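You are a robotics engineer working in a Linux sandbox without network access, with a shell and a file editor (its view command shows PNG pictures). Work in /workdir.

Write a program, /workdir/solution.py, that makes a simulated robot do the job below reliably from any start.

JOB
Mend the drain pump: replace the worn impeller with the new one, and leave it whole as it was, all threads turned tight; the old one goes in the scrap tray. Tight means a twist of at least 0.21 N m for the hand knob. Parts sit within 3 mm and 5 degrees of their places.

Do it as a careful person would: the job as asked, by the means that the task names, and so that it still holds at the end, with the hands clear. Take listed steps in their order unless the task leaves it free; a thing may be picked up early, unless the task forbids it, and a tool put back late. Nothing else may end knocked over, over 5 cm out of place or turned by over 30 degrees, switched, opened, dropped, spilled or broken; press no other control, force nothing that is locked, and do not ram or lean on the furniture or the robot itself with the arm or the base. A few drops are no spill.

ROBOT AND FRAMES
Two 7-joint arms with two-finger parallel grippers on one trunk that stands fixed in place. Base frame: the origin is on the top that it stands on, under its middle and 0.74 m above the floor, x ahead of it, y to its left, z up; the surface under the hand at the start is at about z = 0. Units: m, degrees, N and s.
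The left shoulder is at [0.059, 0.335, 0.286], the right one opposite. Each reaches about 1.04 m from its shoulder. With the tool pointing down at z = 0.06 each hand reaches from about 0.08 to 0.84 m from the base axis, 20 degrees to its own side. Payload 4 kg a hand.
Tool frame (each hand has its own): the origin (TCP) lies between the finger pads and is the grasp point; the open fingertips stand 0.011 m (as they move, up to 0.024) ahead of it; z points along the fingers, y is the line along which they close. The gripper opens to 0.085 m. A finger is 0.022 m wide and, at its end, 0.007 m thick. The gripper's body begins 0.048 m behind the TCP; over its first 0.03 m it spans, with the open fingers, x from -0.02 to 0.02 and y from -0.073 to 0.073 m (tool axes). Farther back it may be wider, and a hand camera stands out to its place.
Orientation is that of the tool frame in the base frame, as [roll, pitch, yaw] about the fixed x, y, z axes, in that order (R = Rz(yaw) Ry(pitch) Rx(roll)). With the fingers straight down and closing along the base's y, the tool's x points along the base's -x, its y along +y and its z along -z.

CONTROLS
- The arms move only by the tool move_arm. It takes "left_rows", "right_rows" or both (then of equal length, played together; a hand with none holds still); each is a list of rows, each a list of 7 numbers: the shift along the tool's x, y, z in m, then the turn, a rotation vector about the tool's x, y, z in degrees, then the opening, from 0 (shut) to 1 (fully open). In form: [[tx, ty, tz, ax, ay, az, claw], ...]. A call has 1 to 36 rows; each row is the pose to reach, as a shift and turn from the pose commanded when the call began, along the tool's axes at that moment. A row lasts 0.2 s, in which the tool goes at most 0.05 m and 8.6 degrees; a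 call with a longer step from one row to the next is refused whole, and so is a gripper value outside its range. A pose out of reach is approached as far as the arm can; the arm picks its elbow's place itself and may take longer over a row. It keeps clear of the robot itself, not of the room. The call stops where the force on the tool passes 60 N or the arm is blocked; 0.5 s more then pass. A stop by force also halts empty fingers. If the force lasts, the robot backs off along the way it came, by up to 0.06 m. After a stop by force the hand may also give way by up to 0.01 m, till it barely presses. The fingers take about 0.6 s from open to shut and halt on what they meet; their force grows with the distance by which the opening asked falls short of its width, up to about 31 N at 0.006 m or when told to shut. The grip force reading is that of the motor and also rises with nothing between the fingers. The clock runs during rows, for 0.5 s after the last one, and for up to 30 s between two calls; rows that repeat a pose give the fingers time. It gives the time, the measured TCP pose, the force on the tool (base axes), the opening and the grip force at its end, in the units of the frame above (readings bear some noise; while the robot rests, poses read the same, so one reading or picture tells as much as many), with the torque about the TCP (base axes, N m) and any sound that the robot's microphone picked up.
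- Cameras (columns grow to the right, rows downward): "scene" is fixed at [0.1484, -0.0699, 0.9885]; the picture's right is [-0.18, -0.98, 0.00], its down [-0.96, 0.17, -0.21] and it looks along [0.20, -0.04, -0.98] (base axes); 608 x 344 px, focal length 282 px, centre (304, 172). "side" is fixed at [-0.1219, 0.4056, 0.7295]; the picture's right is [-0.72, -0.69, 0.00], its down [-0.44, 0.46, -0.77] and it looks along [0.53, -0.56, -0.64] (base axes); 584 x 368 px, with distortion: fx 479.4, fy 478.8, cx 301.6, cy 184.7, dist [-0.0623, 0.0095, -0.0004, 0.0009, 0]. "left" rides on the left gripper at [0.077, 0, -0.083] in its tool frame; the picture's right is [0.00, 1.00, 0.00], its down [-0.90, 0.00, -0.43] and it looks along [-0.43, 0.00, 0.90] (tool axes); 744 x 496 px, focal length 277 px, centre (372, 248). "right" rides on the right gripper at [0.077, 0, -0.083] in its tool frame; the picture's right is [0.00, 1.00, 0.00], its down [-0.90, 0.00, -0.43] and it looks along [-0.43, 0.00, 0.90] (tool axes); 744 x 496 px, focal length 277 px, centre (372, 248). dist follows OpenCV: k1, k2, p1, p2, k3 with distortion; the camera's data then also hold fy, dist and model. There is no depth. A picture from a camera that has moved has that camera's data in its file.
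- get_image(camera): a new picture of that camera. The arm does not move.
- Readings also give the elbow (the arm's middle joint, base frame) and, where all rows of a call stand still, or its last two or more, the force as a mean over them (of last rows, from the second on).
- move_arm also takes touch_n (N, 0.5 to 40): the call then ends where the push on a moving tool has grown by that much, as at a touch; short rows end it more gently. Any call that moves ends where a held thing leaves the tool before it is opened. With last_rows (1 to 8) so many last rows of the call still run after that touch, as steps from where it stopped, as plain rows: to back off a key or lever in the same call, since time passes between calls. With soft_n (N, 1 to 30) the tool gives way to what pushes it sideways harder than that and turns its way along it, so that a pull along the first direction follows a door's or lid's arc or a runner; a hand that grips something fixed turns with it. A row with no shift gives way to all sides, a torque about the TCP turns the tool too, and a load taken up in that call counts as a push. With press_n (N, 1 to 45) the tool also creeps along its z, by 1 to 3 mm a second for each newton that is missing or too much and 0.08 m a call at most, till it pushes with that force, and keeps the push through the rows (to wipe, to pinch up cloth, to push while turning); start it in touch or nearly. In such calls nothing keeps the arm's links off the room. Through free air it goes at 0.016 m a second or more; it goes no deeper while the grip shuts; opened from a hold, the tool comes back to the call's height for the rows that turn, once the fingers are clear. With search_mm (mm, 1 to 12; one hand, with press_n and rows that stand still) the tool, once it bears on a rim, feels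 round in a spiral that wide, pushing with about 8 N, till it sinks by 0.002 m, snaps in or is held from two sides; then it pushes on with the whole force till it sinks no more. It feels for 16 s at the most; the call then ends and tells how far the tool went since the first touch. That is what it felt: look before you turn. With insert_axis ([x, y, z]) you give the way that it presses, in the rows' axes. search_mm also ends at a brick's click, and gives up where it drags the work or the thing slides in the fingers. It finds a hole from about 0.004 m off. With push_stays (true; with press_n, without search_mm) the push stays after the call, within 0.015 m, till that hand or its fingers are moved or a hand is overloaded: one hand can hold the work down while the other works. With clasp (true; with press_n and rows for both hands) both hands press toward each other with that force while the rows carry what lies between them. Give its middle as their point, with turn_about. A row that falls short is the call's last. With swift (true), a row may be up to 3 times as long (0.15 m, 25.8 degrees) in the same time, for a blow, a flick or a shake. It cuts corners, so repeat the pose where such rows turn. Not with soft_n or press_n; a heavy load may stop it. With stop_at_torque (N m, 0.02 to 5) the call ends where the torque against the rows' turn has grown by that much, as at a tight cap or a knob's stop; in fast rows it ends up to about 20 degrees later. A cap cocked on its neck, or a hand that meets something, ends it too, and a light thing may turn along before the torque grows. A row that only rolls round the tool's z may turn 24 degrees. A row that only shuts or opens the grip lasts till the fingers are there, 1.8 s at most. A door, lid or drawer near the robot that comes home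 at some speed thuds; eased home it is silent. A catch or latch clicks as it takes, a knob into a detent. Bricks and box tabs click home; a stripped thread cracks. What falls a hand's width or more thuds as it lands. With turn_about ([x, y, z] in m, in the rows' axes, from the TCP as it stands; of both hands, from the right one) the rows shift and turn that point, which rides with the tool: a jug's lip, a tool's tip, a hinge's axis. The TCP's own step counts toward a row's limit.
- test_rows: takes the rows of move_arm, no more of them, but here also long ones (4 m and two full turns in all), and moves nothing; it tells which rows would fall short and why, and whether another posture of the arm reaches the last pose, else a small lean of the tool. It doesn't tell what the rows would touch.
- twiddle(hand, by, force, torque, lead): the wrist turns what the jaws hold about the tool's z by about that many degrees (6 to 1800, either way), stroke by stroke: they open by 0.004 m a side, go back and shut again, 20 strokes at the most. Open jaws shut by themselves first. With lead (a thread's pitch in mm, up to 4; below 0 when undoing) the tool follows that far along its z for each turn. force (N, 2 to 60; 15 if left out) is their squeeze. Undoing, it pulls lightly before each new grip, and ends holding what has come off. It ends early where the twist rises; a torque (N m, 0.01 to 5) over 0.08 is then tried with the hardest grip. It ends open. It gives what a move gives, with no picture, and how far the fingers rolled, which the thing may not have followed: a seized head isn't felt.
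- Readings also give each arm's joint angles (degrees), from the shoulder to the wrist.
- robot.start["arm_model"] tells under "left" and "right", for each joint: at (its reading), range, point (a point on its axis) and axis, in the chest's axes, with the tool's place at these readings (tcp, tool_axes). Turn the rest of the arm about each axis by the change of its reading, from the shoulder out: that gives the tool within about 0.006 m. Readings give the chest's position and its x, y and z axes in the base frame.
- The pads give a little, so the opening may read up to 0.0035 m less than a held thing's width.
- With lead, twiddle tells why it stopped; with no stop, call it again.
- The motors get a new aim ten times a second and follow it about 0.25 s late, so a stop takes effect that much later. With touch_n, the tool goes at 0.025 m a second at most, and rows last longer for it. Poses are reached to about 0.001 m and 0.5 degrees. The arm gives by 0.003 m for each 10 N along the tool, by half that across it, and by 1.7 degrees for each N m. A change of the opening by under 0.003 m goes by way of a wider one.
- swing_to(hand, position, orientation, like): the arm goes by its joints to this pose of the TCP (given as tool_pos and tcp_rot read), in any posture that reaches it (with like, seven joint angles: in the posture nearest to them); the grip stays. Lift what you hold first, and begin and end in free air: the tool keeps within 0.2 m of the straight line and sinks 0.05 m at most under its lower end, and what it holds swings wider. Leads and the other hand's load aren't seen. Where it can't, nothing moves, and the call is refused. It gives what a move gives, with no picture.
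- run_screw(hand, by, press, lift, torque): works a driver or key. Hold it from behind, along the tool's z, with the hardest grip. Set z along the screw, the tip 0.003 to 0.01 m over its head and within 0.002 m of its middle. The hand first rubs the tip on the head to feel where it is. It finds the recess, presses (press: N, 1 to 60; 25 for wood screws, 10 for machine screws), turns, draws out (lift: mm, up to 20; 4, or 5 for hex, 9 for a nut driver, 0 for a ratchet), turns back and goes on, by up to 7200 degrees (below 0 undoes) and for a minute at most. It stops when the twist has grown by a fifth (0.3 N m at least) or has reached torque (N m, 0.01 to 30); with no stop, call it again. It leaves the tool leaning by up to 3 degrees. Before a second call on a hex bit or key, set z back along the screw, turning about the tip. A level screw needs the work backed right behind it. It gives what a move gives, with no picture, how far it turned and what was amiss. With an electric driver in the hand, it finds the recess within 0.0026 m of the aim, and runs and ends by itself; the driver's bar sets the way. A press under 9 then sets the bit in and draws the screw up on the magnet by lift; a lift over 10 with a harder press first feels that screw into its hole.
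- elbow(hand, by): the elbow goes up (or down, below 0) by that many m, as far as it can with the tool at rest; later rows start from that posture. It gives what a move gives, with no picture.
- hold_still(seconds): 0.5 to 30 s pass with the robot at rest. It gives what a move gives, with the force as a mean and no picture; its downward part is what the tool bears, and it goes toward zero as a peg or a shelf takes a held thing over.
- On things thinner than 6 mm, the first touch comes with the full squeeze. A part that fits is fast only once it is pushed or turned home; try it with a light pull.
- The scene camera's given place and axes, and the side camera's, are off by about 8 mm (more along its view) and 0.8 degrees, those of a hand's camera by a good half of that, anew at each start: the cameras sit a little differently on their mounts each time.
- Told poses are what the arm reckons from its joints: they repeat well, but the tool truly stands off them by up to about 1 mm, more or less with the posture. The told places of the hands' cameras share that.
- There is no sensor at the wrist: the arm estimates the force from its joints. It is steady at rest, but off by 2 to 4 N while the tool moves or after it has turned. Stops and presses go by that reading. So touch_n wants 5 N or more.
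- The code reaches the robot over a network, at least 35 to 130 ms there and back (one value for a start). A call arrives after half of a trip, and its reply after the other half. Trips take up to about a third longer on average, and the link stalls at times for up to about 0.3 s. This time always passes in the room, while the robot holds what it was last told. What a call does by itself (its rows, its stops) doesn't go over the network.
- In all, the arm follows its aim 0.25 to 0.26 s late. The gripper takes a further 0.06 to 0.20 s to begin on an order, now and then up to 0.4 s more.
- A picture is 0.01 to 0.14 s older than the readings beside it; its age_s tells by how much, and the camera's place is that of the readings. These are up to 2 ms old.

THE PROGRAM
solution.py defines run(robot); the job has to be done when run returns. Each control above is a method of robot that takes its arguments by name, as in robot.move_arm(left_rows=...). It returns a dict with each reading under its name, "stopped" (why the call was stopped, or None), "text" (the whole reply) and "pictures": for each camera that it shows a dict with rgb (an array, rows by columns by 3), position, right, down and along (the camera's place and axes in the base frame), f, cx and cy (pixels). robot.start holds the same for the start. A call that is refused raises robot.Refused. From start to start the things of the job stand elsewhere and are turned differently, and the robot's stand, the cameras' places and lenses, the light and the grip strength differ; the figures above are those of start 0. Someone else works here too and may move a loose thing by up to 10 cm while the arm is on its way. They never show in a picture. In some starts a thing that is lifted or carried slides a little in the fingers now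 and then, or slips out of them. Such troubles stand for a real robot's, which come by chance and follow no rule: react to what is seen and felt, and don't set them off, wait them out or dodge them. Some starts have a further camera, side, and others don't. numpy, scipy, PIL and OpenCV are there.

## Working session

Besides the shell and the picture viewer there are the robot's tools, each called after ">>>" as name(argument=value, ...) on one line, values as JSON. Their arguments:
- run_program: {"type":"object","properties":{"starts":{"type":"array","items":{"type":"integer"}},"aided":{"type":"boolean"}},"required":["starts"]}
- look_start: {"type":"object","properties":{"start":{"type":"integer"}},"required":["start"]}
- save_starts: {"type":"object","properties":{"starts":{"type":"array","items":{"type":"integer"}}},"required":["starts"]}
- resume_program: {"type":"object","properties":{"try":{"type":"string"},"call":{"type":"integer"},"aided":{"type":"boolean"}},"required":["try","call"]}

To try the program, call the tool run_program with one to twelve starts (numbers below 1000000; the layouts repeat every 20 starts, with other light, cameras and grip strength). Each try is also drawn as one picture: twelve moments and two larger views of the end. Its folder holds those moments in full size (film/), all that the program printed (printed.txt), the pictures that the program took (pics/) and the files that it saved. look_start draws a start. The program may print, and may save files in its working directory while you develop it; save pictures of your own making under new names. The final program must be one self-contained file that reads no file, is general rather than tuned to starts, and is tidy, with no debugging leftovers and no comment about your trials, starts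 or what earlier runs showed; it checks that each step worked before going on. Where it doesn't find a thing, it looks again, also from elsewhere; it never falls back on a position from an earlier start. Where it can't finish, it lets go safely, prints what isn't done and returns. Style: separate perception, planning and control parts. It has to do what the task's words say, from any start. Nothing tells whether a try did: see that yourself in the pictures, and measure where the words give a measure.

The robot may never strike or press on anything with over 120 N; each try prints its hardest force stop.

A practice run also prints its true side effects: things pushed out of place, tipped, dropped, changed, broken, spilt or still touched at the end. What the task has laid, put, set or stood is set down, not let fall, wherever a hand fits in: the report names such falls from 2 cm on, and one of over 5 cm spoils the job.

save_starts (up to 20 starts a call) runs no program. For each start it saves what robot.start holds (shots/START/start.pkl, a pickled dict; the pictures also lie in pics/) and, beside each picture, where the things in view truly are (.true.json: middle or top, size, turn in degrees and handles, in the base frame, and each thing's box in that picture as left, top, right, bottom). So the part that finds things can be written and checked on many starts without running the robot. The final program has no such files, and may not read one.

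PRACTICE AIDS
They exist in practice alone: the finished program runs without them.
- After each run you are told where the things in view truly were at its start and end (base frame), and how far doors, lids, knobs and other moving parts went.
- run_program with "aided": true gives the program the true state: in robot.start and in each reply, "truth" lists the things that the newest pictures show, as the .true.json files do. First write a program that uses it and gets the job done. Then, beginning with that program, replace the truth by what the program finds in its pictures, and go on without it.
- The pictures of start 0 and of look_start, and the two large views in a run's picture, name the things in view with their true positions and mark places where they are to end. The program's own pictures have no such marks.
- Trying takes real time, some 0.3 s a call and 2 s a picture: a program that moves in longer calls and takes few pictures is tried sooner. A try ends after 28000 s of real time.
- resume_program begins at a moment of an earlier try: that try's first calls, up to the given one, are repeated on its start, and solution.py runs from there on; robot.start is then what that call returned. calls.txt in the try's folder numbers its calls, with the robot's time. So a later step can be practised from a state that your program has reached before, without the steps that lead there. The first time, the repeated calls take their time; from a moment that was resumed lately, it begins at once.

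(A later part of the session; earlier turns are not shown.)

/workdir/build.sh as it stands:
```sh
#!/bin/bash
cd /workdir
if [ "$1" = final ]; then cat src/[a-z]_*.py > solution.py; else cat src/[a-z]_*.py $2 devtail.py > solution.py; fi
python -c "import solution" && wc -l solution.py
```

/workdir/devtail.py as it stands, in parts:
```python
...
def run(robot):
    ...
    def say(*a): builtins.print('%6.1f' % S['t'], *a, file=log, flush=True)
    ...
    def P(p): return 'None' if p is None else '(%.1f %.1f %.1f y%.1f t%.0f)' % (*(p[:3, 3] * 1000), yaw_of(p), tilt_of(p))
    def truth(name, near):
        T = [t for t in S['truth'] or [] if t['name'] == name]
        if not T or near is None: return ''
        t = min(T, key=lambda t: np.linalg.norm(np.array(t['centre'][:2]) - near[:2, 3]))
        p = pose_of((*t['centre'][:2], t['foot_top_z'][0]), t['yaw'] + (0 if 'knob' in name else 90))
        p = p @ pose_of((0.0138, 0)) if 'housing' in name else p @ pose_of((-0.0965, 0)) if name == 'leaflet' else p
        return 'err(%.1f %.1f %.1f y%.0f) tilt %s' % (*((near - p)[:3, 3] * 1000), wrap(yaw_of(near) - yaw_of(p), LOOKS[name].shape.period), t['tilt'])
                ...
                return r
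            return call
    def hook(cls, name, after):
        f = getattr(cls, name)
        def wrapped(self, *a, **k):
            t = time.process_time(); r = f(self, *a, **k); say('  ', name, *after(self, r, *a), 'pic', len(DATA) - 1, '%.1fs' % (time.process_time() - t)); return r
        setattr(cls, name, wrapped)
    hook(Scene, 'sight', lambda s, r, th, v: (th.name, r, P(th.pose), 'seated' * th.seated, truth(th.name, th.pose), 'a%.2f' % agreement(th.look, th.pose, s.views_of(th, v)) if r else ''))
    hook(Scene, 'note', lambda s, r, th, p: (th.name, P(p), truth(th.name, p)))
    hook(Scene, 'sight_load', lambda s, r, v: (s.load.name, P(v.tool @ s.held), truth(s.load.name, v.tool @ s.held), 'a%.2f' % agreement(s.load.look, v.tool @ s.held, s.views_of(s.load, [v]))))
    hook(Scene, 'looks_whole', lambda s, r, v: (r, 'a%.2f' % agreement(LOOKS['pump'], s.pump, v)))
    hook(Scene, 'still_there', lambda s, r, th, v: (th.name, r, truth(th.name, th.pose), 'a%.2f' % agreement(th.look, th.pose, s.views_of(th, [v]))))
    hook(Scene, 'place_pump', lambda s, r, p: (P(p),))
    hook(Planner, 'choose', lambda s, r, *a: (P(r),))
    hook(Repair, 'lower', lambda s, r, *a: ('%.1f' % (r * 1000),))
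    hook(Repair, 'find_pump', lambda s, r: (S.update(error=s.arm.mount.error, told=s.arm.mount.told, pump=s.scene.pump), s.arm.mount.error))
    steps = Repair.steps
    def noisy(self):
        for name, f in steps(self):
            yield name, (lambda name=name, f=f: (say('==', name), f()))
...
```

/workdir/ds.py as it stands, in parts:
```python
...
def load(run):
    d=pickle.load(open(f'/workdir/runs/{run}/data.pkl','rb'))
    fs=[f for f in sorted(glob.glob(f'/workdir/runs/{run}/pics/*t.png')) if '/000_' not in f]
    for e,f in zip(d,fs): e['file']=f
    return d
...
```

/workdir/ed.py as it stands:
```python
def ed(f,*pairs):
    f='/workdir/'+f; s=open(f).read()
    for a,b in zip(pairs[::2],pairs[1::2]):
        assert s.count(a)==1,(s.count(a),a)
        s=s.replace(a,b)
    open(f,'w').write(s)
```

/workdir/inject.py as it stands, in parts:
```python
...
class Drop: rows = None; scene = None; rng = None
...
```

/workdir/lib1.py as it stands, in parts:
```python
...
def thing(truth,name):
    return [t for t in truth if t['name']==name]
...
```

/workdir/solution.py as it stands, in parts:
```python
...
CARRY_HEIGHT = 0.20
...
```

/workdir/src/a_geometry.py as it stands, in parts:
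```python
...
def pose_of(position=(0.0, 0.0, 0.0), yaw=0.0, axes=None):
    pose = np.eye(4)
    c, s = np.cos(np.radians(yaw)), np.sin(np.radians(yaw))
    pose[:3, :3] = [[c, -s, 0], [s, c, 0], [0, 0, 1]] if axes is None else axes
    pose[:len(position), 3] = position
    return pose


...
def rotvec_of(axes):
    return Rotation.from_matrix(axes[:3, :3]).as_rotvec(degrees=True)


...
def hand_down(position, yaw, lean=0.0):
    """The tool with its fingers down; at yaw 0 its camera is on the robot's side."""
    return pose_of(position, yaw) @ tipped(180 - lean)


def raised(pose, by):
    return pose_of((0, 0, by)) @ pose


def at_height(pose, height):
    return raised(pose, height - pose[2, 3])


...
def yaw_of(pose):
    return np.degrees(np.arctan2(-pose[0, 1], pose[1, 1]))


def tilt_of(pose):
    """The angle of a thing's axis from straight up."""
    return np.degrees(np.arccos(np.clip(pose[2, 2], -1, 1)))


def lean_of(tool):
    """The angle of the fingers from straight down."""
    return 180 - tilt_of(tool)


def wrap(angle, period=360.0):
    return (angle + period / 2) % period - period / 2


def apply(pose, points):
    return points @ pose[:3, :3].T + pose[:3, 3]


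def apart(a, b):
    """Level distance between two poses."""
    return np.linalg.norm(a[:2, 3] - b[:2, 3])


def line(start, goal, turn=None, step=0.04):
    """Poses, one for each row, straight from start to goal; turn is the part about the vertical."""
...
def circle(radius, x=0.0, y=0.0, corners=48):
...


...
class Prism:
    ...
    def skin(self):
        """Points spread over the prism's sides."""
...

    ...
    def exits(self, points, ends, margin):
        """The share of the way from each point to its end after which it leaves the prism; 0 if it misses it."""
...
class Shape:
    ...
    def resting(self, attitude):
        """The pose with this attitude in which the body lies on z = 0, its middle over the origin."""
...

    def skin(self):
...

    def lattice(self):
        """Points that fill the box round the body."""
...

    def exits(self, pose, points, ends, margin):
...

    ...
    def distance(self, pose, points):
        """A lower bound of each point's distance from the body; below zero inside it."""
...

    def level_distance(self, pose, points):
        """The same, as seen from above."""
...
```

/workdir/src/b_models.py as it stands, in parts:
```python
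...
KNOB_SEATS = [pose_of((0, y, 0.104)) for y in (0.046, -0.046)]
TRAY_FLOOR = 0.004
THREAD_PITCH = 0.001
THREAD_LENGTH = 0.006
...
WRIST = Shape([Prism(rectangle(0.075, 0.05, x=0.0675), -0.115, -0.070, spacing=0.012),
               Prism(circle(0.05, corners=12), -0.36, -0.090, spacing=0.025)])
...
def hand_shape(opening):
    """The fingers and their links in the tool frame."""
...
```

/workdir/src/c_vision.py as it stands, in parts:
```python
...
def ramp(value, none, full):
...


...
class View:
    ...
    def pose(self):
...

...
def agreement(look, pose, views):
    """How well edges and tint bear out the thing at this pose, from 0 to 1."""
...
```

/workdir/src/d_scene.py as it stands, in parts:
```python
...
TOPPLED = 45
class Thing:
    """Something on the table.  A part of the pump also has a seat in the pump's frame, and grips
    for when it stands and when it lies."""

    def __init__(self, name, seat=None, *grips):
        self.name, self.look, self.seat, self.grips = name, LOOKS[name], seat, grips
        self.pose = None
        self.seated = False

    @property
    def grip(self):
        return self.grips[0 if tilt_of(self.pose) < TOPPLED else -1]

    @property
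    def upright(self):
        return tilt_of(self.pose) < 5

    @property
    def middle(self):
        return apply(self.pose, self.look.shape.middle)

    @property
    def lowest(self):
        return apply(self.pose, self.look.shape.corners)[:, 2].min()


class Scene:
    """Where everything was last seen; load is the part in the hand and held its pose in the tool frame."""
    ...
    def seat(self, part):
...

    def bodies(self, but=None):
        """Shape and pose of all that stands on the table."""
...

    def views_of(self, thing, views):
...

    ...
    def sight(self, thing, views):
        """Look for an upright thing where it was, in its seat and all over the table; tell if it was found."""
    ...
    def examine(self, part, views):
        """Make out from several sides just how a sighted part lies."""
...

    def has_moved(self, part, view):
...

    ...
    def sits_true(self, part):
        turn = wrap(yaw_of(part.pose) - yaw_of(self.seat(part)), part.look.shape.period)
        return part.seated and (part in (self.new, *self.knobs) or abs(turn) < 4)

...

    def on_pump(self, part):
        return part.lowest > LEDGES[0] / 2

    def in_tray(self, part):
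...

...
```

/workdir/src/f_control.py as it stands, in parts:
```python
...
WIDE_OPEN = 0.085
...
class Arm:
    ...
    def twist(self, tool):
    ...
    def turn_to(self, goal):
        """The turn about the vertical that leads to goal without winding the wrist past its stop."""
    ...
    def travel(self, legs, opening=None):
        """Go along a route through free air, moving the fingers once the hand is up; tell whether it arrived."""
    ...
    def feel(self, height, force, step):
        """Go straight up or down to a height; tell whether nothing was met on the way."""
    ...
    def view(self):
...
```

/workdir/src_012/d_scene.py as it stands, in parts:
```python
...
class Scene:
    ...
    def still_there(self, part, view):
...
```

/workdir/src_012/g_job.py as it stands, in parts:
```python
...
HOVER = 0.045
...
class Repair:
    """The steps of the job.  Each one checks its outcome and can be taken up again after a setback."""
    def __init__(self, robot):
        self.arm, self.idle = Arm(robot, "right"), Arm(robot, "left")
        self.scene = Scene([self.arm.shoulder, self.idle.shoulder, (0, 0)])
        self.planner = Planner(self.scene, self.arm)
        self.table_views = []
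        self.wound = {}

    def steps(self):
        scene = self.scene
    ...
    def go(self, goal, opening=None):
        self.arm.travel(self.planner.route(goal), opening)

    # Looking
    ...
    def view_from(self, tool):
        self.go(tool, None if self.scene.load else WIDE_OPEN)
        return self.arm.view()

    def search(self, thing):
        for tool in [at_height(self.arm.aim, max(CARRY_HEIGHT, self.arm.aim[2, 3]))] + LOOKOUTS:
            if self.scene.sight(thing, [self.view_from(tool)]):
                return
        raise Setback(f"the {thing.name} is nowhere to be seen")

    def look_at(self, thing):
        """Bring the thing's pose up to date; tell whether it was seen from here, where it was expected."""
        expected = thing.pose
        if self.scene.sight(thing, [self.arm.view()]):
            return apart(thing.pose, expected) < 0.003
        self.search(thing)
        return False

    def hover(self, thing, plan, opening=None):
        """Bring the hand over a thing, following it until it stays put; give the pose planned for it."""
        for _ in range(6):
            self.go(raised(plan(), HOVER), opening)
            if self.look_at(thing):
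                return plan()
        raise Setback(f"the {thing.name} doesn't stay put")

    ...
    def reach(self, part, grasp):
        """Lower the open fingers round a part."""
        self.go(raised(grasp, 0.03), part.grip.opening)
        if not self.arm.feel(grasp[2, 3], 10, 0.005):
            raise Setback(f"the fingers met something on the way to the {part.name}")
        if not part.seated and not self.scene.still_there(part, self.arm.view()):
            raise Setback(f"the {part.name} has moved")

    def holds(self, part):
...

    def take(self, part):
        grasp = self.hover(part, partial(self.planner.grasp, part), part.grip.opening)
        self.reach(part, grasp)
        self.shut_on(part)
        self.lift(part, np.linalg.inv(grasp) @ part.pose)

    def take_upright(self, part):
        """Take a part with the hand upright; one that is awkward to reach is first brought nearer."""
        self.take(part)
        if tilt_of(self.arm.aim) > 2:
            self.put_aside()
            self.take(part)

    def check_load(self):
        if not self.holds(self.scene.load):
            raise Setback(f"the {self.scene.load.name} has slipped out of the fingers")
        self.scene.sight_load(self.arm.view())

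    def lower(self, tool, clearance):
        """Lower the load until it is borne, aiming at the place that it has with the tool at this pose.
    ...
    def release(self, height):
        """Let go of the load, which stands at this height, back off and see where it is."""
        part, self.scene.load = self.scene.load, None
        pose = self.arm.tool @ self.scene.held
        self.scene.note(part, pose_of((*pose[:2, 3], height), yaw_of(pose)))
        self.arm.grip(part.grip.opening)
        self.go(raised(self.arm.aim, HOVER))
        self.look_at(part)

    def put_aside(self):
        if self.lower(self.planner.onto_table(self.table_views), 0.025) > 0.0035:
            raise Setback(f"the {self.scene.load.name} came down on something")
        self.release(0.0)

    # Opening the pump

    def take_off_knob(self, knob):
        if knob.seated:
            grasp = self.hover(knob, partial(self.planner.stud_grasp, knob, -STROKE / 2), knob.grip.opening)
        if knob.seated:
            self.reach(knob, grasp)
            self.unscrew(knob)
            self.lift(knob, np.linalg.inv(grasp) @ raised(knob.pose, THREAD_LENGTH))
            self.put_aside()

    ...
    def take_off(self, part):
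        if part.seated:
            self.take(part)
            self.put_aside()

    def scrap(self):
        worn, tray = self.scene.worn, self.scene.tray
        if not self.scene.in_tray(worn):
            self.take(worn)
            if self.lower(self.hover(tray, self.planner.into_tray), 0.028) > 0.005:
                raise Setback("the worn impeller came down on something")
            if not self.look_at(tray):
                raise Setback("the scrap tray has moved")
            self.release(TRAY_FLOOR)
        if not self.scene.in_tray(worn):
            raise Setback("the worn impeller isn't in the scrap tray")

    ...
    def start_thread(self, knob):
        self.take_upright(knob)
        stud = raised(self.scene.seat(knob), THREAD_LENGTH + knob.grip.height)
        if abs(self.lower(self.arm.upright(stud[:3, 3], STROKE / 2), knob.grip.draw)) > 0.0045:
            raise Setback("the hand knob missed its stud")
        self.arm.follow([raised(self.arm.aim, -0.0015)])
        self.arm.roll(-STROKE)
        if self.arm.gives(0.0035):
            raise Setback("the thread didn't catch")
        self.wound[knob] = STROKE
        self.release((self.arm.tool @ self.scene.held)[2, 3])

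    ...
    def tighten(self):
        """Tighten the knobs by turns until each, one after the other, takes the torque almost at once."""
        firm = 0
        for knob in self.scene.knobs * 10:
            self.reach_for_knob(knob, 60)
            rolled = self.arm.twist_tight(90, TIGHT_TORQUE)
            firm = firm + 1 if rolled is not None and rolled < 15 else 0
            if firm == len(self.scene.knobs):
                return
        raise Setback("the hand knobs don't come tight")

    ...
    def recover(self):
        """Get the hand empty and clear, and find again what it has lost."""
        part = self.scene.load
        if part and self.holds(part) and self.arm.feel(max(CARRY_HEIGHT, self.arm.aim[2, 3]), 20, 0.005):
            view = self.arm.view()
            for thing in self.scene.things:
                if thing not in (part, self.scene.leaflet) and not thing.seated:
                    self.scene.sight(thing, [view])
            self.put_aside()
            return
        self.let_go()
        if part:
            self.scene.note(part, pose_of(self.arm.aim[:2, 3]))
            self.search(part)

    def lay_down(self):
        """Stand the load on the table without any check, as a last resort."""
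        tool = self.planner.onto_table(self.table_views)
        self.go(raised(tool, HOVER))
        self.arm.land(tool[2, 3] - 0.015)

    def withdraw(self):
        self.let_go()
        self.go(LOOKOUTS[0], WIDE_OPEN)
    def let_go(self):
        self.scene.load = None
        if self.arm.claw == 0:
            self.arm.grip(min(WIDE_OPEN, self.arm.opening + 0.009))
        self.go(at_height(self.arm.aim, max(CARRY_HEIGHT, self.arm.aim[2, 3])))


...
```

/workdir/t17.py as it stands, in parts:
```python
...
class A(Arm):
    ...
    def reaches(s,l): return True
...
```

```bash
cd /workdir && diff src_012/b_models.py src/b_models.py; cat src_012/d_scene.py; diff src_012/f_control.py src/f_control.py; cat t17.py; cat e8.py; cat ed.py; ls runs | tail -30
```

```text
18c18
<               Prism(circle(0.009, corners=12), 0.0, 0.010, "nothing")], period=72)
---
>               Prism(circle(0.008, corners=24), 0.0, 0.011, spacing=0.001)], period=72)
38c38,40
<                    Prism(rectangle(0.080, 0.060, x=0.015), 0.012, 0.046, "nothing")]
---
>                    Prism(rectangle(0.080, 0.060, x=0.015), 0.012, 0.046, "nothing"),
>                    Prism(circle(0.003, corners=8), 0.058, 0.085, "nothing")]
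>                   + [Prism(rectangle(0.008, 0.003, -0.038, y), 0.058, 0.082, "nothing") for y in (0.012, -0.012)]
44c46
<                Prism(circle(0.05, corners=12), -0.26, -0.090, spacing=0.025)])
---
>                Prism(circle(0.05, corners=12), -0.36, -0.090, spacing=0.025)])
63,64c65,67
<     """How a part is held from above."""
<     height: float   # of the tool's origin over the part's foot
---
>     """How a part is held."""
>     height: float   # of the gripped point over the part's foot
>     depth: float    # of that point ahead of the tool's origin
70a74,76
>     def tool(self, pose, yaw=0.0, angle=0.0):
>         """The tool's pose on a part at this pose, at an angle to the part's axis."""
>         return pose @ hand_down((0, 0, self.height), yaw, angle) @ pose_of((0, 0, -self.depth))
72,75c78,84
< KNOB_GRIP = Grip(0.0325, 0.030, 0.039, range(-180, 180, 36), 0.015, 2)
< PLATE_GRIP = Grip(0.026, 0.044, 0.058, range(-90, 180, 180), 0.040, 0.5)
< HOUSING_GRIP = Grip(0.070, 0.024, 0.040, range(-180, 180, 30), 0.045, 10)
< IMPELLER_GRIP = Grip(0.040, 0.015, 0.030, range(-180, 180, 30), 0.028, 10)
---
> 
> KNOB_GRIP = Grip(0.0125, 0.020, 0.030, 0.039, range(-180, 180, 36), 0.015, 2)
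> PLATE_GRIP = Grip(0.006, 0.020, 0.044, 0.058, range(-90, 180, 180), 0.040, 0.5)
> HOUSING_GRIP = Grip(0.052, 0.018, 0.024, 0.040, range(-180, 180, 30), 0.045, 10)
> IMPELLER_GRIP = Grip(0.022, 0.018, 0.015, 0.030, range(-180, 180, 30), 0.028, 10)
> LYING_HOUSING_GRIP = replace(HOUSING_GRIP, height=0.058)
> LYING_IMPELLER_GRIP = replace(IMPELLER_GRIP, height=0.004, depth=0.017, width=0.042, opening=0.056)
TABLE_MIDDLE, TABLE_SPAN = pose_of((0.35, 0.0)), 0.42


class Thing:
    """Something on the table; a part of the pump also has a grip and a seat in the pump's frame."""

    def __init__(self, name, grip=None, seat=None):
        self.name, self.look, self.grip, self.seat = name, LOOKS[name], grip, seat
        self.pose = None
        self.seated = False


class Scene:
    """Where everything was last seen; load is the part in the hand and held its pose in the tool frame."""

    def __init__(self, columns):
        self.columns = [(COLUMN, pose_of(column)) for column in columns]
        self.pump, self.load, self.held = None, None, None
        self.leaflet, self.tray = Thing("leaflet"), Thing("scrap tray")
        self.new = Thing("new impeller", IMPELLER_GRIP, IMPELLER_SEAT)
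        self.worn = Thing("worn impeller", IMPELLER_GRIP, IMPELLER_SEAT)
        self.housing = Thing("pump housing", HOUSING_GRIP, HOUSING_SEAT)
        self.plate = Thing("clamp plate", PLATE_GRIP, PLATE_SEAT)
        self.knobs = [Thing("hand knob", KNOB_GRIP, seat) for seat in KNOB_SEATS]
        self.things = [self.leaflet, self.tray, self.new, self.worn, self.housing, self.plate, *self.knobs]

    def place_pump(self, pose):
        self.pump = pose
        for part in (self.worn, self.housing, self.plate, *self.knobs):
            part.pose, part.seated = self.seat(part), True

    def seat(self, part):
        return self.pump @ part.seat

    def bodies(self, but=None):
        """Shape and pose of all that stands on the table."""
        things = [(thing.look.shape, thing.pose) for thing in self.things if thing not in (but, self.load)]
        return [(shape, pose) for shape, pose in self.columns + [(PUMP_BASE, self.pump)] + things if pose is not None]

    def views_of(self, thing, views):
        return [view.behind(self.bodies(but=thing)) for view in views]

    def sight(self, thing, views):
        """Look for a thing where it was, in its seat and then all over the table; tell if it was found."""
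        views = self.views_of(thing, views)
        places = []
        if thing.pose is not None:
            places += [(thing.pose, 0.012), (at_height(thing.pose, 0), 0.13)]
        if thing.seat is not None:
            places.append((self.seat(thing), 0.006))
        for around, span in places + [(TABLE_MIDDLE, TABLE_SPAN)]:
            pose = find(thing.look, views, around, span, rise=0.005 if around[2, 3] > 0.01 else 0.0)
            if pose is not None:
                self.note(thing, pose)
                return True
        return False

    def note(self, thing, pose):
        thing.pose, thing.seated = pose, False
        if thing.seat is not None:
            seat = self.seat(thing)
            play = THREAD_LENGTH if thing in self.knobs else 0.0
            if apart(pose, seat) < 0.004 and -0.0045 < pose[2, 3] - seat[2, 3] < 0.0045 + play:
                thing.pose, thing.seated = pose_of(seat[:3, 3], yaw_of(pose)), True

    def still_there(self, part, view):
        pose = fit(part.look, part.pose, self.views_of(part, [view]), (0.003, 0.003, 0, 0, 0, 4))
        return pose is not None and apart(pose, part.pose) < 0.003

    def sight_load(self, view):
        """See how far the load has slid down or spun between the fingers."""
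        look, views = self.load.look, self.views_of(self.load, [view])
        slid = [raised(view.tool @ self.held, by) for by in np.arange(-0.014, 0.005, 0.002)]
        pose = max(slid, key=partial(support, look, views=views))
        pose = best_turn(look, pose, views, np.linspace(-2, 2, 21) * self.load.grip.spin)
        pose = fit(look, pose, views, (0.0003, 0.0003, 0.004, 0, 0, self.load.grip.spin))
        if pose is not None:
            self.held = np.linalg.inv(view.tool) @ pose

    def sits_true(self, part):
        turn = wrap(yaw_of(part.pose) - yaw_of(self.seat(part)), part.look.shape.period)
        return part.seated and (part in self.knobs or abs(turn) < 4)

    def looks_whole(self, views):
        pose = fit(LOOKS["pump"], self.pump, views, (0.003, 0.003, 0.003, 0, 0, 4))
        return (pose is not None and apart(pose, self.pump) < 0.003
                and all(self.sight(part, views) and self.sits_true(part) for part in (self.plate, *self.knobs)))

    def in_tray(self, part):
        x, y, z = (np.linalg.inv(self.tray.pose) @ part.pose)[:3, 3]
        return max(abs(x), abs(y)) < 0.035 and z < 0.01

    def bare(self, points, views):
        """Whether each point looks like plain table top in most of the pictures that show it."""
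        votes = [view.shows(points) * (brownness(sample(view.hues, view.project(points))) - 0.5) for view in views]
        return np.sum(votes, axis=0) > 0


71c71
<         """Go along a route through free air and come to rest; the fingers move only once the hand is up."""
---
>         """Go along a route through free air, moving the fingers once the hand is up; tell whether it arrived."""
77,78c77,78
<             if self.is_at(goal, 0.0015, 0.7):
<                 return
---
>             if self.is_at(goal, 0.0015, 0.7) or not self.is_at(goal, 0.005, 5):
>                 break
81,82c81,83
<         if not self.is_at(goal, 0.003, 1.5):
<             raise Setback("the arm fell short of its aim")
---
>         arrived = self.is_at(goal, 0.003, 1.5)
>         self.aim = goal if arrived else self.tool
>         return arrived
from dev import *
import json,time,pickle
def layout(i):
    T={}
    for f in glob.glob(f'shots/{i}/pics/*.true.json'):
        j=json.load(open(f))
        for t in (j if isinstance(j,list) else j.get('things',j)): T[t['name']]=t
    sc=Scene([(.06,-.33),(.06,.33),(0,0)]); sc.place_pump(pose_of(T['clamp plate']['centre'][:2]))
    for th in (sc.leaflet,sc.tray,sc.new):
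        t=T[th.name]; th.pose=pose_of(t['centre'][:2],t['yaw']+90)
    sc.leaflet.pose=sc.leaflet.pose@pose_of((-.0965,0))
    sc.bare=lambda p,v:np.ones(len(p))
    return sc
class A(Arm):
    def __init__(s): s.shoulder=np.array([.06,-.33]); s.claw=0
    opening=0.03
    wrist=property(lambda s:s.twist(s.aim))
    def reaches(s,l): return True
def px(p): return np.c_[(0.45-p[:,1])*450,(0.7-p[:,0])*450].astype(np.int32)
if __name__=='__main__':
  ims=[]
  for i in range(20):
    sc=layout(i); a=A(); pl=Planner(sc,a); im=np.full((330,400,3),255,np.uint8); t0=time.time()
    for p in (*sc.knobs,sc.plate,sc.housing,sc.worn):
        g=p.pose@hand_down((0,0,p.grip.height),-90); sc.load=p; sc.held=np.linalg.inv(g)@p.pose; a.aim=raised(g,p.grip.draw)
        t=pl.into_tray() if p is sc.worn else pl.onto_table([]); R=pl.route(t); p.pose=t@sc.held; sc.load=None
        cv2.polylines(im,[px(np.array([q[:3,3] for l in R for q in l]))],False,(255,0,0) if max(q[2,3] for q in R[1])>.21 else (0,160,0))
    for s,P in sc.bodies(): cv2.polylines(im,[cv2.convexHull(px(apply(P,s.corners)))],True,(0,0,0))
    for r in (.23,.71): cv2.polylines(im,[px(circle(r,.06,-.33))],True,(180,180,255))
    cv2.putText(im,str(i),(5,15),0,.5,(0,0,0)); ims.append(im); print('%.1f'%(time.time()-t0),end=' ')
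  sheet(ims,'v/m1.png',5)


# ---- development only: lets the load fall on purpose
class Drop: rows = None; scene = None; rng = None
_play = Arm.play
def play(self, poses, opening=None, **opt):
    if Drop.rows is not None and Drop.scene.load and self.claw == 0 and opening is None and not opt and poses:
        if Drop.rows < min(len(poses), 30):
            poses = poses[:Drop.rows + 4]; poses = poses + [poses[-1]] * 2
            rows = self.rows(poses, 0)
            for row in rows['right_rows'][Drop.rows:]: row[6] = (Drop.scene.load.grip.width + 0.008) / WIDE_OPEN
            self.reply = self.robot.move_arm(**rows); self.aim = poses[-1]; Drop.rows = None
            self.reply = self.robot.hold_still(seconds=1.5)
            raise Setback("dropped on purpose")
        Drop.rows = max(0, Drop.rows - len(poses))
    return _play(self, poses, opening, **opt)
Arm.play = play
def steps(self):
    sc = self.scene; Drop.scene = sc; rng = np.random.default_rng(int(abs(self.arm.tool[0, 3]) * 1e5))
    yield "find the pump", self.find_pump
    yield "others", self.find_others
    def truth(part):
        r = self.arm.robot.get_image(camera='right')
        T = [t for t in r['truth'] if t['name'] == part.name]
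        other = [k for k in sc.knobs if k is not part][0]
        if part in sc.knobs and other.pose is not None: T = [t for t in T if np.linalg.norm(t['centre'][:2] - other.pose[:2, 3]) > 0.012]
        return T[0] if T else None
    def trial(part):
        for n in range(4):
            try:
                Drop.rows = int(rng.integers(0, 12)) if n == 0 else int(rng.integers(2, 10))
                if part.seated and part in sc.knobs: self.take_off_knob(part)
                else:
                    self.take(part)
                    spots = self.planner.free_spots(self.table_views)
                    spot = spots[np.argmax(np.linalg.norm(spots[:, :2] - self.arm.aim[:2, 3], axis=1))]
                    if n == 3:
                        Drop.rows = None
                        self.go(hand_down((*spot[:2], 0.11 + part.grip.height / 2), yaw_of(self.arm.upright(spot, 0)), rng.choice([-45, 45])))
                        Drop.rows = 0; self.arm.follow([self.arm.aim] * 2)
                    self.go(self.arm.upright((*spot[:2], 0.1), self.arm.wrist / 2)); Drop.rows = 0; self.arm.follow([self.arm.aim] * 2)
            except Setback as e:
                if 'purpose' not in str(e): print(part.name, e)
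            Drop.rows = None; at = self.arm.aim[:3, 3].round(3); self.let_go(); self.go(self.arm.upright((*at[:2], 0.2), self.arm.wrist), WIDE_OPEN)
            t = truth(part)
            for tool in LOOKOUTS:
                if t is None: self.go(tool); t = truth(part)
            builtins.print(part.name, n, at, t and (t['centre'], t['yaw'], t['tilt'], t['foot_top_z']), file=open('drops.txt', 'a'))
            part.seated = False
            if t is None: part.pose = None; return
            part.pose = pose_of(t['centre'][:2])
            if t['tilt'] < 3 and self.scene.sight(part, [self.view_from(self.arm.upright((*t['centre'][:2], 0.2), self.arm.wrist))]): continue
            try:
                for twist, z in ((-100, 0.2), (20, 0.17), (140, 0.17)): self.view_from(self.arm.upright((*t['centre'][:2], z), twist))
            except Setback: pass
            return
    for part in (*sc.knobs, sc.plate, sc.housing, sc.worn, sc.new): yield part.name, partial(trial, part)
    yield "views", lambda: [self.view_from(t) for t in LOOKOUTS]
Repair.steps = steps
ATTEMPTS = 2
def ed(f,*pairs):
    f='/workdir/'+f; s=open(f).read()
    for a,b in zip(pairs[::2],pairs[1::2]):
        assert s.count(a)==1,(s.count(a),a)
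        s=s.replace(a,b)
    open(f,'w').write(s)
010_start1
010_start5
011_start1
011_start3
011_start5
011_start8
012_start0
012_start10
012_start14
012_start15
012_start16
012_start17
012_start19
012_start2
012_start4
012_start6
012_start7
012_start9
013_start0
013_start1
013_start11
013_start12
013_start13
013_start16
013_start18
013_start19
013_start3
013_start4
013_start7
013_start9
```

```bash
cd /workdir && cat > src/e_planning.py <<'EOF'
# ======================================================================================
# Planning
# ======================================================================================

CRUISE_HEIGHT = 0.20
LOAD_HEIGHT = 0.04
MARGIN = 0.018
LOOKOUTS = [hand_down((0.30, y, 0.33), yaw) for y, yaw in ((-0.12, 0), (0.12, 0), (0.15, 180), (-0.15, 180))]
PARKING = (0.36, 0.50, 0.42)
WRIST_RANGE = 165
STROKE = 288
MOST_LEAN = 60


class Setback(Exception):
    """A step didn't work out."""


def rounds_of(pump):
    """Tool poses from which the camera sees the pump from four sides and from straight above."""
    sides = [hand_down((0, 0, 0.175), yaw) for yaw in (0, -90, -180, -270)]
    return [at_height(pump, 0) @ pose for pose in [hand_down((0.035, 0, 0.175), 0, -25)] + sides]


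def hand_points(opening):
    return np.vstack([hand_shape(opening).skin(), WRIST.skin()])


def summit(poses):
    return max(pose[2, 3] for pose in poses)


class Planner:
    """Chooses routes, grasps and places that the arm reaches and where the hand has room."""

    def __init__(self, scene, arm):
        self.scene, self.arm = scene, arm

    def room(self, points, but=None):
        return min(shape.distance(pose, points).min() for shape, pose in self.scene.bodies(but))

    def rise(self, points, margin, but=None):
        """How far the points must go up to be over all that stands on the table."""
        return max(shape.exits(pose, points, points + (0, 0, 1), margin).max() for shape, pose in self.scene.bodies(but))

    def clear_heights(self, tools):
        """For each tool pose, the least height at which hand and load pass over everything."""
        hand = hand_shape(self.arm.opening)
        outline = np.vstack([hand.corners, hand.skin()[::5], WRIST.skin()])
        if self.scene.load:
            outline = np.vstack([outline, apply(self.scene.held, self.scene.load.look.shape.lattice())])
        sunk = [apply(at_height(tool, 0), outline) for tool in tools]
        return np.array([max(self.rise(points, MARGIN), LOAD_HEIGHT - points[:, 2].min()) for points in sunk])

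    def route(self, goal):
        """The legs of the way to goal: up, across and down, unless it lies straight above or below."""
        start, turn = self.arm.aim, self.arm.turn_to(goal)
        step = 0.015 if self.scene.load else 0.04
        if apart(start, goal) < 0.012 and np.linalg.norm(rotvec_of(np.linalg.inv(start) @ goal)) < 20 and abs(turn) < 20:
            return [line(start, goal, turn, step)]
        track = [start] + line(start, at_height(goal, start[2, 3]), turn, step)
        arches = []
        for bow in (0, 0.04, -0.04, 0.08, -0.08, 0.12, -0.12):
            arches.append(self.arch(track, goal, bow))
            if summit(arches[-1]) < max(CRUISE_HEIGHT, summit([start, goal])) + 0.03:
                break
        arch = min(arches, key=summit)
        across = [pose for before, after in zip(arch, arch[1:]) for pose in line(before, after, step=1.2 * step)]
        return [line(start, arch[0], step=step), across, line(arch[-1], goal, step=step)]

    def arch(self, track, goal, bow):
        """A level track, bowed aside and lifted over what is in its way.  A load is kept as low as may be."""
        start = track[0]
        aside = bow * np.cross((0, 0, 1), goal[:3, 3] - start[:3, 3]) / max(apart(start, goal), 0.1)
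        track = [pose_of(np.sin(angle) * aside) @ pose for angle, pose in zip(np.linspace(0, np.pi, len(track)), track)]
        heights = np.r_[start[2, 3], maximum_filter1d(self.clear_heights(track), 3), goal[2, 3]]
        heights = np.minimum(np.maximum.accumulate(heights), np.maximum.accumulate(heights[::-1])[::-1])
        least = 0 if self.scene.load else max(CRUISE_HEIGHT, summit([start, goal]))
        return [at_height(pose, max(height, least)) for pose, height in zip(track, heights[1:])]

    def viewpoints(self, part):
        """Tool poses from which the camera sees a part from three sides."""
        away = part.middle[:2] - self.arm.shoulder
        spot = self.arm.shoulder + away / np.linalg.norm(away) * np.clip(np.linalg.norm(away), 0.26, 0.68)
        tools = [self.arm.upright(spot, twist) for twist in (-120, 0, 120)]
        return [at_height(tool, max(height, part.lowest + 0.12)) for tool, height in zip(tools, self.clear_heights(tools))]

    def choose(self, options, opening, part):
        """Of (tool pose, cost) pairs, the pose that is cheapest once room and turning are counted in."""
        hand, ranked = hand_points(opening), []
        for tool, cost in options:
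            points = apply(tool, hand)
            if abs(self.arm.twist(tool)) < WRIST_RANGE and points[:, 2].min() > 0 and not self.rise(points, -0.002, part):
                squeeze = max(0, MARGIN - self.room(points, part))
                ranked.append((cost + 3000 * squeeze + abs(self.arm.turn_to(tool)) / 30, tool))
        ranked.sort(key=lambda entry: entry[0])
        return next((tool for _, tool in ranked if self.arm.reaches(self.route(tool))), None)

    def grasp(self, part):
        """The tool's pose for taking a part, as nearly along the part's axis as will do."""
        grip, yaws = part.grip, part.grip.yaws
        if TOPPLED < tilt_of(part.pose) < 180 - TOPPLED:
            yaws = np.degrees(np.arctan2(part.pose[2, 1], part.pose[2, 0])) + np.array([0, 180])
        for angle in (0, 10, 20, *range(30, 181, 15)):
            options = [(grip.tool(part.pose, yaw, way), abs(wrap(yaw, part.look.shape.period)) * grip.spin / 30)
                       for yaw in yaws for way in {angle, -angle}]
            limit = np.clip(angle, MOST_LEAN / 2, MOST_LEAN) + 5
            tool = self.choose([option for option in options if lean_of(option[0]) < limit], grip.opening, part)
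            if tool is not None:
                return tool
        raise Setback(f"the hand can't get at the {part.name}")

    def stud_grasp(self, knob, twist):
        """The tool's pose on the flats of a knob on its stud, with the wrist near this twist."""
        position = self.onto_stud(knob)[:3, 3]
        yaw = yaw_of(self.arm.upright(position, twist))
        return hand_down(position, yaw + wrap(yaw_of(knob.pose) - yaw, knob.grip.yaws.step))

    def onto_stud(self, knob):
        """The tool's pose that has a knob on the tip of its stud, with the wrist ready to screw it on."""
        return self.arm.upright(knob.grip.tool(raised(self.scene.seat(knob), THREAD_LENGTH))[:3, 3], STROKE / 2)

    def delivery(self, place, turns, rest=np.eye(4)):
        """The tool's pose that has the load at a place, turned about the vertical by any of these angles."""
        options = [(place @ pose_of(yaw=turn) @ rest @ np.linalg.inv(self.scene.held), 0) for turn in turns]
        return self.choose(options, self.scene.load.grip.opening, self.scene.load)

    def into_seat(self):
        part = self.scene.load
        tool = self.delivery(self.scene.seat(part), np.arange(0, 360, part.look.shape.period))
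        if tool is None:
            raise Setback(f"the {part.name} can't be fitted with this grasp")
        return tool

    def into_tray(self):
        tool = self.delivery(at_height(self.scene.tray.pose, TRAY_FLOOR), range(0, 360, 30))
        if tool is None:
            raise Setback("the hand can't get at the scrap tray")
        return tool

    def free_spots(self, radius, views):
        """Bare places of this size near the pump and well within reach, the best first."""
        spots = np.array(list(itertools.product(np.arange(0.14, 0.52, 0.01), np.arange(-0.4, 0.4, 0.01), [0.0])))
        gap = np.min([shape.level_distance(pose, spots) for shape, pose in self.scene.bodies()], axis=0) - radius
        crowd = np.min([shape.level_distance(pose, spots) for shape, pose in self.scene.columns], axis=0)
        reach = np.linalg.norm(spots[:, :2] - self.arm.shoulder, axis=1)
        bare = np.mean([self.scene.bare(spots + (x, y, 0), views) for x, y in circle(radius, corners=8)], axis=0)
        cost = (np.linalg.norm(spots - self.scene.pump[:3, 3], axis=1) + 0.3 * ramp(gap, 0.035, 0.01)
                + 0.2 * ramp(crowd, 0.16, 0.08) + 0.4 * ramp(abs(reach - 0.46), 0.13, 0.24) + 0.5 * (1 - bare))
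        return spots[gap > 0.01][np.argsort(cost[gap > 0.01])[:60:6]]

    def onto_table(self, views):
        """The tool's pose that sets the load down on a free spot, as nearly upright as the grasp allows."""
        shape, angle = self.scene.load.look.shape, self.scene.held_angle
        spots = self.free_spots(shape.radius + (0 if abs(angle) < 25 else 0.02), views)
        for limit, spot in itertools.product((MOST_LEAN, 45, 30), spots):
            attitude = hand_down((0, 0, 0), yaw_of(self.arm.aim), np.clip(angle, -limit, limit)) @ self.scene.held
            tool = self.delivery(pose_of(spot), range(0, 360, 45), shape.resting(attitude))
            if tool is not None:
                return tool
        raise Setback(f"there is no free spot for the {self.scene.load.name}")


EOF
python - <<'EOF'
from ed import ed
ed('src/b_models.py', "TRAY_FLOOR = 0.004\n", "LEDGES = (0.058, 0.104)\nTRAY_FLOOR = 0.004\n")
ed('src/d_scene.py', "part in (self.new, *self.knobs) or", "part in self.knobs or",
'''    def on_pump(self, part):
        return part.lowest > LEDGES[0] / 2
''', '''    def stands_aside(self, part):
        return part.upright and part.lowest < TRAY_FLOOR and not self.in_tray(part)
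''',
'''    def place_pump(self, pose):''', '''    @property
    def held_angle(self):
        """The angle between the fingers and the axis of their load."""
        return np.degrees(np.arctan2(-self.held[0, 2], -self.held[2, 2]))

    def place_pump(self, pose):''')
ed('src/g_job.py',
'''        self.wound = {}
''', '''        self.wound = {}
        self.last_part = None
''',
'''        self.arm.travel(self.planner.route(goal), opening)
''', '''        if not self.arm.travel(self.planner.route(goal), opening):
            raise Setback("the arm fell short of its aim")
''',
'''        self.go(tool, None if self.scene.load else WIDE_OPEN)
        return self.arm.view()
''', '''        self.arm.travel(self.planner.route(tool), None if self.scene.load else WIDE_OPEN)
        return self.arm.view()
''',
'''        for tool in [at_height(self.arm.aim, max(CARRY_HEIGHT, self.arm.aim[2, 3]))] + LOOKOUTS:
            if self.scene.sight(thing, [self.view_from(tool)]):
                return
        raise''', '''        """Look for a thing from one place after another.  A loose part may lie any way up."""
        scene, loose = self.scene, bool(thing.grips)
        for tool in [self.planner.overhead()] + LOOKOUTS:
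            views = [self.view_from(tool)]
            for spot in (scene.sight, scene.sight_fallen) if loose else (scene.sight,):
                if spot(thing, views) and (thing.seated or not loose or self.examine(thing)):
                    return
        raise''',
'''    def look_at(self, thing):''', '''    def examine(self, part):
        return self.scene.examine(part, [self.view_from(tool) for tool in self.planner.viewpoints(part)])

    def look_at(self, thing):''',
"        if self.scene.sight(thing, [self.arm.view()]):", "        if thing.upright and self.scene.sight(thing, [self.arm.view()]):",
'''            self.go(raised(plan(), HOVER), opening)
            if self.look_at(thing):
                return plan()
''', '''            expected = thing.pose
            if thing.upright:
                self.go(raised(plan(), HOVER), opening)
                self.look_at(thing)
            if apart(thing.pose, expected) < 0.003:
                return plan()
''',
'''        if not part.seated and not self.scene.still_there(part, self.arm.view()):''',
'''        if not part.seated and self.scene.has_moved(part, self.arm.view()):''',
'''    def take(self, part):
''', '''    def take(self, part):
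        self.last_part = part
''',
'''        """Take a part with the hand upright; one that is awkward to reach is first brought nearer."""
        self.take(part)
        if tilt_of(self.arm.aim) > 2:
            self.put_aside()
            self.take(part)
''', '''        """Take a part from straight above; one that lies or is awkward to reach is first stood on a free spot."""
        for _ in range(4):
            self.take(part)
            if max(lean_of(self.arm.aim), abs(self.scene.held_angle)) < 2:
                return
            self.put_aside()
        raise Setback(f"the {part.name} can't be stood up")
''',
'''        pose = self.arm.tool @ self.scene.held
        self.scene.note(part, pose_of((*pose[:2, 3], height), yaw_of(pose)))
        self.arm.grip(part.grip.opening)
        self.go(raised(self.arm.aim, HOVER))
        self.look_at(part)
''', '''        opening = part.grip.opening
        self.scene.note(part, at_height(self.arm.tool @ self.scene.held, height))
        self.arm.grip(opening)
        self.go(raised(self.arm.aim, HOVER))
        if lean_of(self.arm.aim) < 5:
            self.look_at(part)
        elif not self.examine(part):
            self.search(part)
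''',
'''        if self.lower(self.planner.onto_table(self.table_views), 0.025) > 0.0035:
            raise Setback(f"the {self.scene.load.name} came down on something")
        self.release(0.0)
''', '''        tool = self.planner.onto_table(self.table_views)
        height = (tool @ self.scene.held)[2, 3]
        if self.lower(tool, 0.025) > (0.0035 if lean_of(tool) < 5 else 0.01):
            raise Setback(f"the {self.scene.load.name} came down on something")
        self.release(height)
''',
'''    def take_off_knob(self, knob):
''', '''    def take_off_knob(self, knob):
        self.last_part = knob
''',
'''            self.put_aside()

    def unscrew''', '''            self.put_aside()
        self.take_off(knob)

    def unscrew''',
'''        if part.seated:
            self.take(part)
''', '''        if not self.scene.stands_aside(part):
            self.take(part)
''',
"            self.take(worn)\n", "            self.take_upright(worn)\n",
'''        stud = raised(self.scene.seat(knob), THREAD_LENGTH + knob.grip.height)
        if abs(self.lower(self.arm.upright(stud[:3, 3], STROKE / 2), knob.grip.draw)) > 0.0045:''',
'''        if abs(self.lower(self.planner.onto_stud(knob), knob.grip.draw)) > 0.0045:''',
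'''        """Tighten the knobs by turns until each, one after the other, takes the torque almost at once."""''',
'''        """Tighten the knobs by turns until both, one right after the other, take the torque almost at once."""''',
'''        """Get the hand empty and clear, and find again what it has lost."""
        part = self.scene.load
        if part and self.holds(part) and self.arm.feel(max(CARRY_HEIGHT, self.arm.aim[2, 3]), 20, 0.005):''',
'''        """Get the hand empty and clear, and see where the part is that it was working on."""
        part = self.scene.load
        if part and self.holds(part) and self.arm.feel(self.planner.overhead()[2, 3], 20, 0.005):''',
'''            self.put_aside()
            return
        self.let_go()
        if part:
            self.scene.note(part, pose_of(self.arm.aim[:2, 3]))
            self.search(part)
''', '''            self.put_aside()
        elif part:
            self.scene.note(part, pose_of(self.arm.aim[:2, 3]))
        self.let_go()
        if self.last_part:
            self.search(self.last_part)
''',
'''        self.go(at_height(self.arm.aim, max(CARRY_HEIGHT, self.arm.aim[2, 3])))
''', '''        self.arm.travel(self.planner.route(self.planner.overhead()))
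''')
ed('src/e_planning.py', '''    def viewpoints(self, part):''', '''    def overhead(self):
        return at_height(self.arm.aim, max(CRUISE_HEIGHT, self.arm.aim[2, 3]))

    def viewpoints(self, part):''')
ed('devtail.py', "hook(Scene, 'still_there',", "hook(Scene, 'has_moved',",
"    hook(Scene, 'note', lambda s, r, th, p: (th.name, P(p), truth(th.name, p)))\n",
"""    for nm in ('sight_fallen', 'examine'): hook(Scene, nm, lambda s, r, th, v: (th.name, r, P(th.pose), 'seated' * th.seated, truth(th.name, th.pose), 'a%.2f' % agreement(th.look, th.pose, s.views_of(th, v)) if r else ''))
    _note = Scene.note
    def note(s, th, p):
        if p is not None: say('   note', th.name, P(p), truth(th.name, p))
        return _note(s, th, p)
    Scene.note = note
    hook(Planner, 'route', lambda s, r, g: ('top %.0f' % (1000 * summit(sum(r, []))), [len(l) for l in r]))
""")
ed('t17.py', "g=p.pose@hand_down((0,0,p.grip.height),-90)", "g=p.grip.tool(p.pose,-90)", "R=pl.route(t);", "R=pl.route(t); print('%.0f'%(1000*summit(R[1])),end=' ');", "print('%.1f'%(time.time()-t0),end=' ')", "print('t%.1f'%(time.time()-t0))", ">.21", ">.23")
EOF
./build.sh && grep -n CARRY src/*; python t17.py
```

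```text
1495 solution.py
src/g_job.py:277:        self.go(self.arm.upright((*scene.tray.pose[:2, 3], CARRY_HEIGHT), self.arm.wrist))
180 180 174 201 171 t1.4
180 180 174 201 171 t1.3
166 180 174 201 171 t1.6
166 180 174 201 171 t1.3
180 180 174 201 171 t1.4
180 166 174 201 171 t3.2
180 166 174 201 171 t1.8
166 180 174 201 171 t1.3
180 180 174 201 171 t3.3
180 180 174 201 171 t1.5
180 166 209 201 171 t3.4
180 180 174 201 171 t1.4
180 180 174 201 171 t1.5
180 180 174 201 171 t1.3
180 180 174 201 171 t1.5
180 166 174 201 171 t1.8
180 180 174 201 171 t1.3
166 180 174 201 171 t1.3
180 180 174 201 171 t1.3
180 180 174 201 171 t1.4
```

```bash
cd /workdir && sed -i 's/CARRY_HEIGHT/CRUISE_HEIGHT/' src/g_job.py && cat inject.py > e9.py && cat >> e9.py <<'EOF'
_lift = Repair.lift
def lift(self, part, held):
    _lift(self, part, held)
    if Drop.rng is None:
        Drop.rng = np.random.default_rng(int(self.arm.robot.start['pictures']['right']['rgb'].sum())); Drop.n = 0
        Drop.when = set(Drop.rng.choice(13, 3, replace=False))
    Drop.scene = self.scene
    Drop.rows = int(Drop.rng.integers(2, 18)) if Drop.n in Drop.when else None
    Drop.n += 1
Repair.lift = lift
EOF
./build.sh dev e9.py
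```

```text
1522 solution.py
```

>>> run_program(starts=[1,3,5,8], aided=true)

```text
start 1: the program ran to its end; ended at 870 s after 468 calls; force stops 0; side effects: none; picture: runs/014_start1/film.png
truly, at the start (base frame, m): new impeller middle [0.157, -0.036, 0.014], turned 21.0 degrees; pump housing middle [0.311, 0.1, 0.094], turned -90.0 degrees; clamp plate middle [0.325, 0.1, 0.108], turned -90.0 degrees; hand knob middle [0.325, 0.146, 0.116], turned -90.0 degrees; hand knob middle [0.325, 0.054, 0.116], turned -90.0 degrees; bomba scrap top [0.395, -0.19, 0.004], turned -90.0 degrees; leaflet middle [0.516, 0.133, 0.133], turned -77.0 degrees; scrap tray middle [0.395, -0.19, 0.012], turned -90.0 degrees
truly, at the end (base frame, m): new impeller middle [0.325, 0.1, 0.078], turned 90.0 degrees; pump housing middle [0.311, 0.1, 0.094], turned -89.0 degrees; clamp plate middle [0.325, 0.1, 0.108], turned -90.0 degrees; hand knob middle [0.408, 0.106, 0.013], turned -140.0 degrees; hand knob middle [0.23, 0.151, 0.013], turned 10.0 degrees; worn impeller middle [0.395, -0.189, 0.018], turned -90.0 degrees; bomba scrap top [0.395, -0.19, 0.004], turned -90.0 degrees; scrap tray middle [0.395, -0.19, 0.012], turned -90.0 degrees; leaflet middle [0.517, 0.133, 0.133], turned -77.0 degrees
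 495.6 Setback: dropped on purpose
 648.6 Setback: dropped on purpose
 671.5 Setback: dropped on purpose
 758.7 Setback: the fingers met something on the way to the hand knob
 809.0 Setback: the fingers met something on the way to the hand knob
 863.6 Setback: the fingers met something on the way to the hand knob
 869.8 Not done: start hand knob 1 on its stud; run hand knob 1 down; start hand knob 2 on its stud; run hand knob 2 down; turn both hand knobs tight; check the finished work

start 3: the program ran to its end; ended at 1088 s after 562 calls; force stops 0; side effects: none; picture: runs/014_start3/film.png
truly, at the start (base frame, m): new impeller middle [0.229, -0.178, 0.014], turned 99.0 degrees; pump housing middle [0.311, 0.0, 0.094], turned -90.0 degrees; clamp plate middle [0.325, 0.0, 0.108], turned -90.0 degrees; hand knob middle [0.325, 0.046, 0.116], turned -90.0 degrees; hand knob middle [0.325, -0.046, 0.116], turned -90.0 degrees; worn impeller middle [0.325, 0.0, 0.078], turned -90.0 degrees; bomba scrap top [0.395, -0.29, 0.004], turned -90.0 degrees; leaflet middle [0.54, 0.045, 0.133], turned -82.0 degrees; scrap tray middle [0.395, -0.29, 0.012], turned -90.0 degrees
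truly, at the end (base frame, m): new impeller middle [0.325, 0.0, 0.078], turned 90.0 degrees; pump housing middle [0.311, 0.0, 0.094], turned -90.0 degrees; clamp plate middle [0.324, 0.0, 0.108], turned -90.0 degrees; hand knob middle [0.325, 0.046, 0.116], turned 13.0 degrees; hand knob middle [0.325, -0.046, 0.116], turned 6.0 degrees; worn impeller middle [0.395, -0.29, 0.018], turned -30.0 degrees; bomba scrap top [0.395, -0.29, 0.004], turned -90.0 degrees; leaflet middle [0.54, 0.045, 0.133], turned -82.0 degrees; scrap tray middle [0.395, -0.29, 0.012], turned -90.0 degrees
 190.8 Setback: dropped on purpose
 456.4 Setback: dropped on purpose
 677.0 Setback: dropped on purpose
1088.0 The pump is mended.

start 5: the program ran to its end; ended at 743 s after 276 calls; force stops 0; side effects: none; picture: runs/014_start5/film.png
truly, at the start (base frame, m): new impeller middle [0.207, 0.273, 0.014], turned -177.0 degrees; pump housing middle [0.211, 0.15, 0.094], turned -90.0 degrees; clamp plate middle [0.225, 0.15, 0.108], turned -90.0 degrees; hand knob middle [0.225, 0.196, 0.116], turned -90.0 degrees; hand knob middle [0.225, 0.104, 0.116], turned -90.0 degrees; bomba scrap top [0.295, -0.14, 0.004], turned -90.0 degrees; leaflet middle [0.472, 0.176, 0.133], turned -101.0 degrees; scrap tray middle [0.295, -0.14, 0.012], turned -90.0 degrees
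truly, at the end (base frame, m): new impeller middle [0.207, 0.273, 0.014], turned -177.0 degrees; pump housing middle [0.211, 0.15, 0.094], turned -90.0 degrees; clamp plate middle [0.249, 0.021, 0.02], turned -73.0 degrees; hand knob middle [0.284, 0.03, 0.013], turned -74.0 degrees; hand knob middle [0.219, -0.002, 0.013], turned 9.0 degrees; bomba scrap top [0.295, -0.14, 0.004], turned -90.0 degrees; scrap tray middle [0.295, -0.14, 0.012], turned -90.0 degrees; leaflet middle [0.472, 0.176, 0.133], turned -101.0 degrees
 373.3 Setback: dropped on purpose
 404.9 Setback: the hand can't get at the clamp plate
 491.5 Setback: the hand can't get at the clamp plate
 625.8 Setback: the hand can't get at the clamp plate
 707.2 Setback: the hand can't get at the clamp plate
 742.7 Not done: take off the clamp plate; take off the pump housing; put the worn impeller in the scrap tray; fit the new impeller; fit the pump housing; fit the clamp plate; start hand knob 1 on its stud; run hand knob 1 down; start hand knob 2 on its stud; run hand knob 2 down; turn both hand knobs tight; check the finished work

start 8: the program ran to its end; ended at 1277 s after 408 calls; force stops 0; side effects: bomba worn was dropped, not set down; picture: runs/014_start8/film.png
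truly, at the start (base frame, m): new impeller middle [0.412, -0.019, 0.014], turned 37.0 degrees; pump housing middle [0.311, 0.15, 0.094], turned -90.0 degrees; clamp plate middle [0.325, 0.15, 0.108], turned -90.0 degrees; hand knob middle [0.325, 0.196, 0.116], turned -90.0 degrees; hand knob middle [0.325, 0.104, 0.116], turned -90.0 degrees; worn impeller middle [0.325, 0.15, 0.078], turned -90.0 degrees; bomba scrap top [0.395, -0.14, 0.004], turned -90.0 degrees; leaflet middle [0.499, 0.248, 0.133], turned -89.0 degrees; scrap tray middle [0.395, -0.14, 0.012], turned -90.0 degrees
truly, at the end (base frame, m): new impeller middle [0.412, -0.019, 0.014], turned 37.0 degrees; pump housing middle [0.211, 0.27, 0.036], turned -45.0 degrees; clamp plate middle [0.251, -0.02, 0.008], turned -90.0 degrees; hand knob middle [0.231, 0.101, 0.013], turned 53.0 degrees; hand knob middle [0.212, 0.171, 0.013], turned 54.0 degrees; worn impeller middle [0.398, 0.144, 0.022], turned 126.0 degrees; bomba scrap top [0.395, -0.14, 0.004], turned -90.0 degrees; scrap tray middle [0.395, -0.14, 0.012], turned -90.0 degrees; leaflet middle [0.499, 0.248, 0.133], turned -89.0 degrees
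 426.6 Setback: dropped on purpose
 675.2 Setback: the worn impeller is nowhere to be seen
 907.5 Setback: the worn impeller is nowhere to be seen
1112.5 Setback: the worn impeller is nowhere to be seen
1256.5 Setback: the worn impeller is nowhere to be seen
1277.4 Not done: put the worn impeller in the scrap tray; fit the new impeller; fit the pump housing; fit the clamp plate; start hand knob 1 on its stud; run hand knob 1 down; start hand knob 2 on its stud; run hand knob 2 down; turn both hand knobs tight; check the finished work
```

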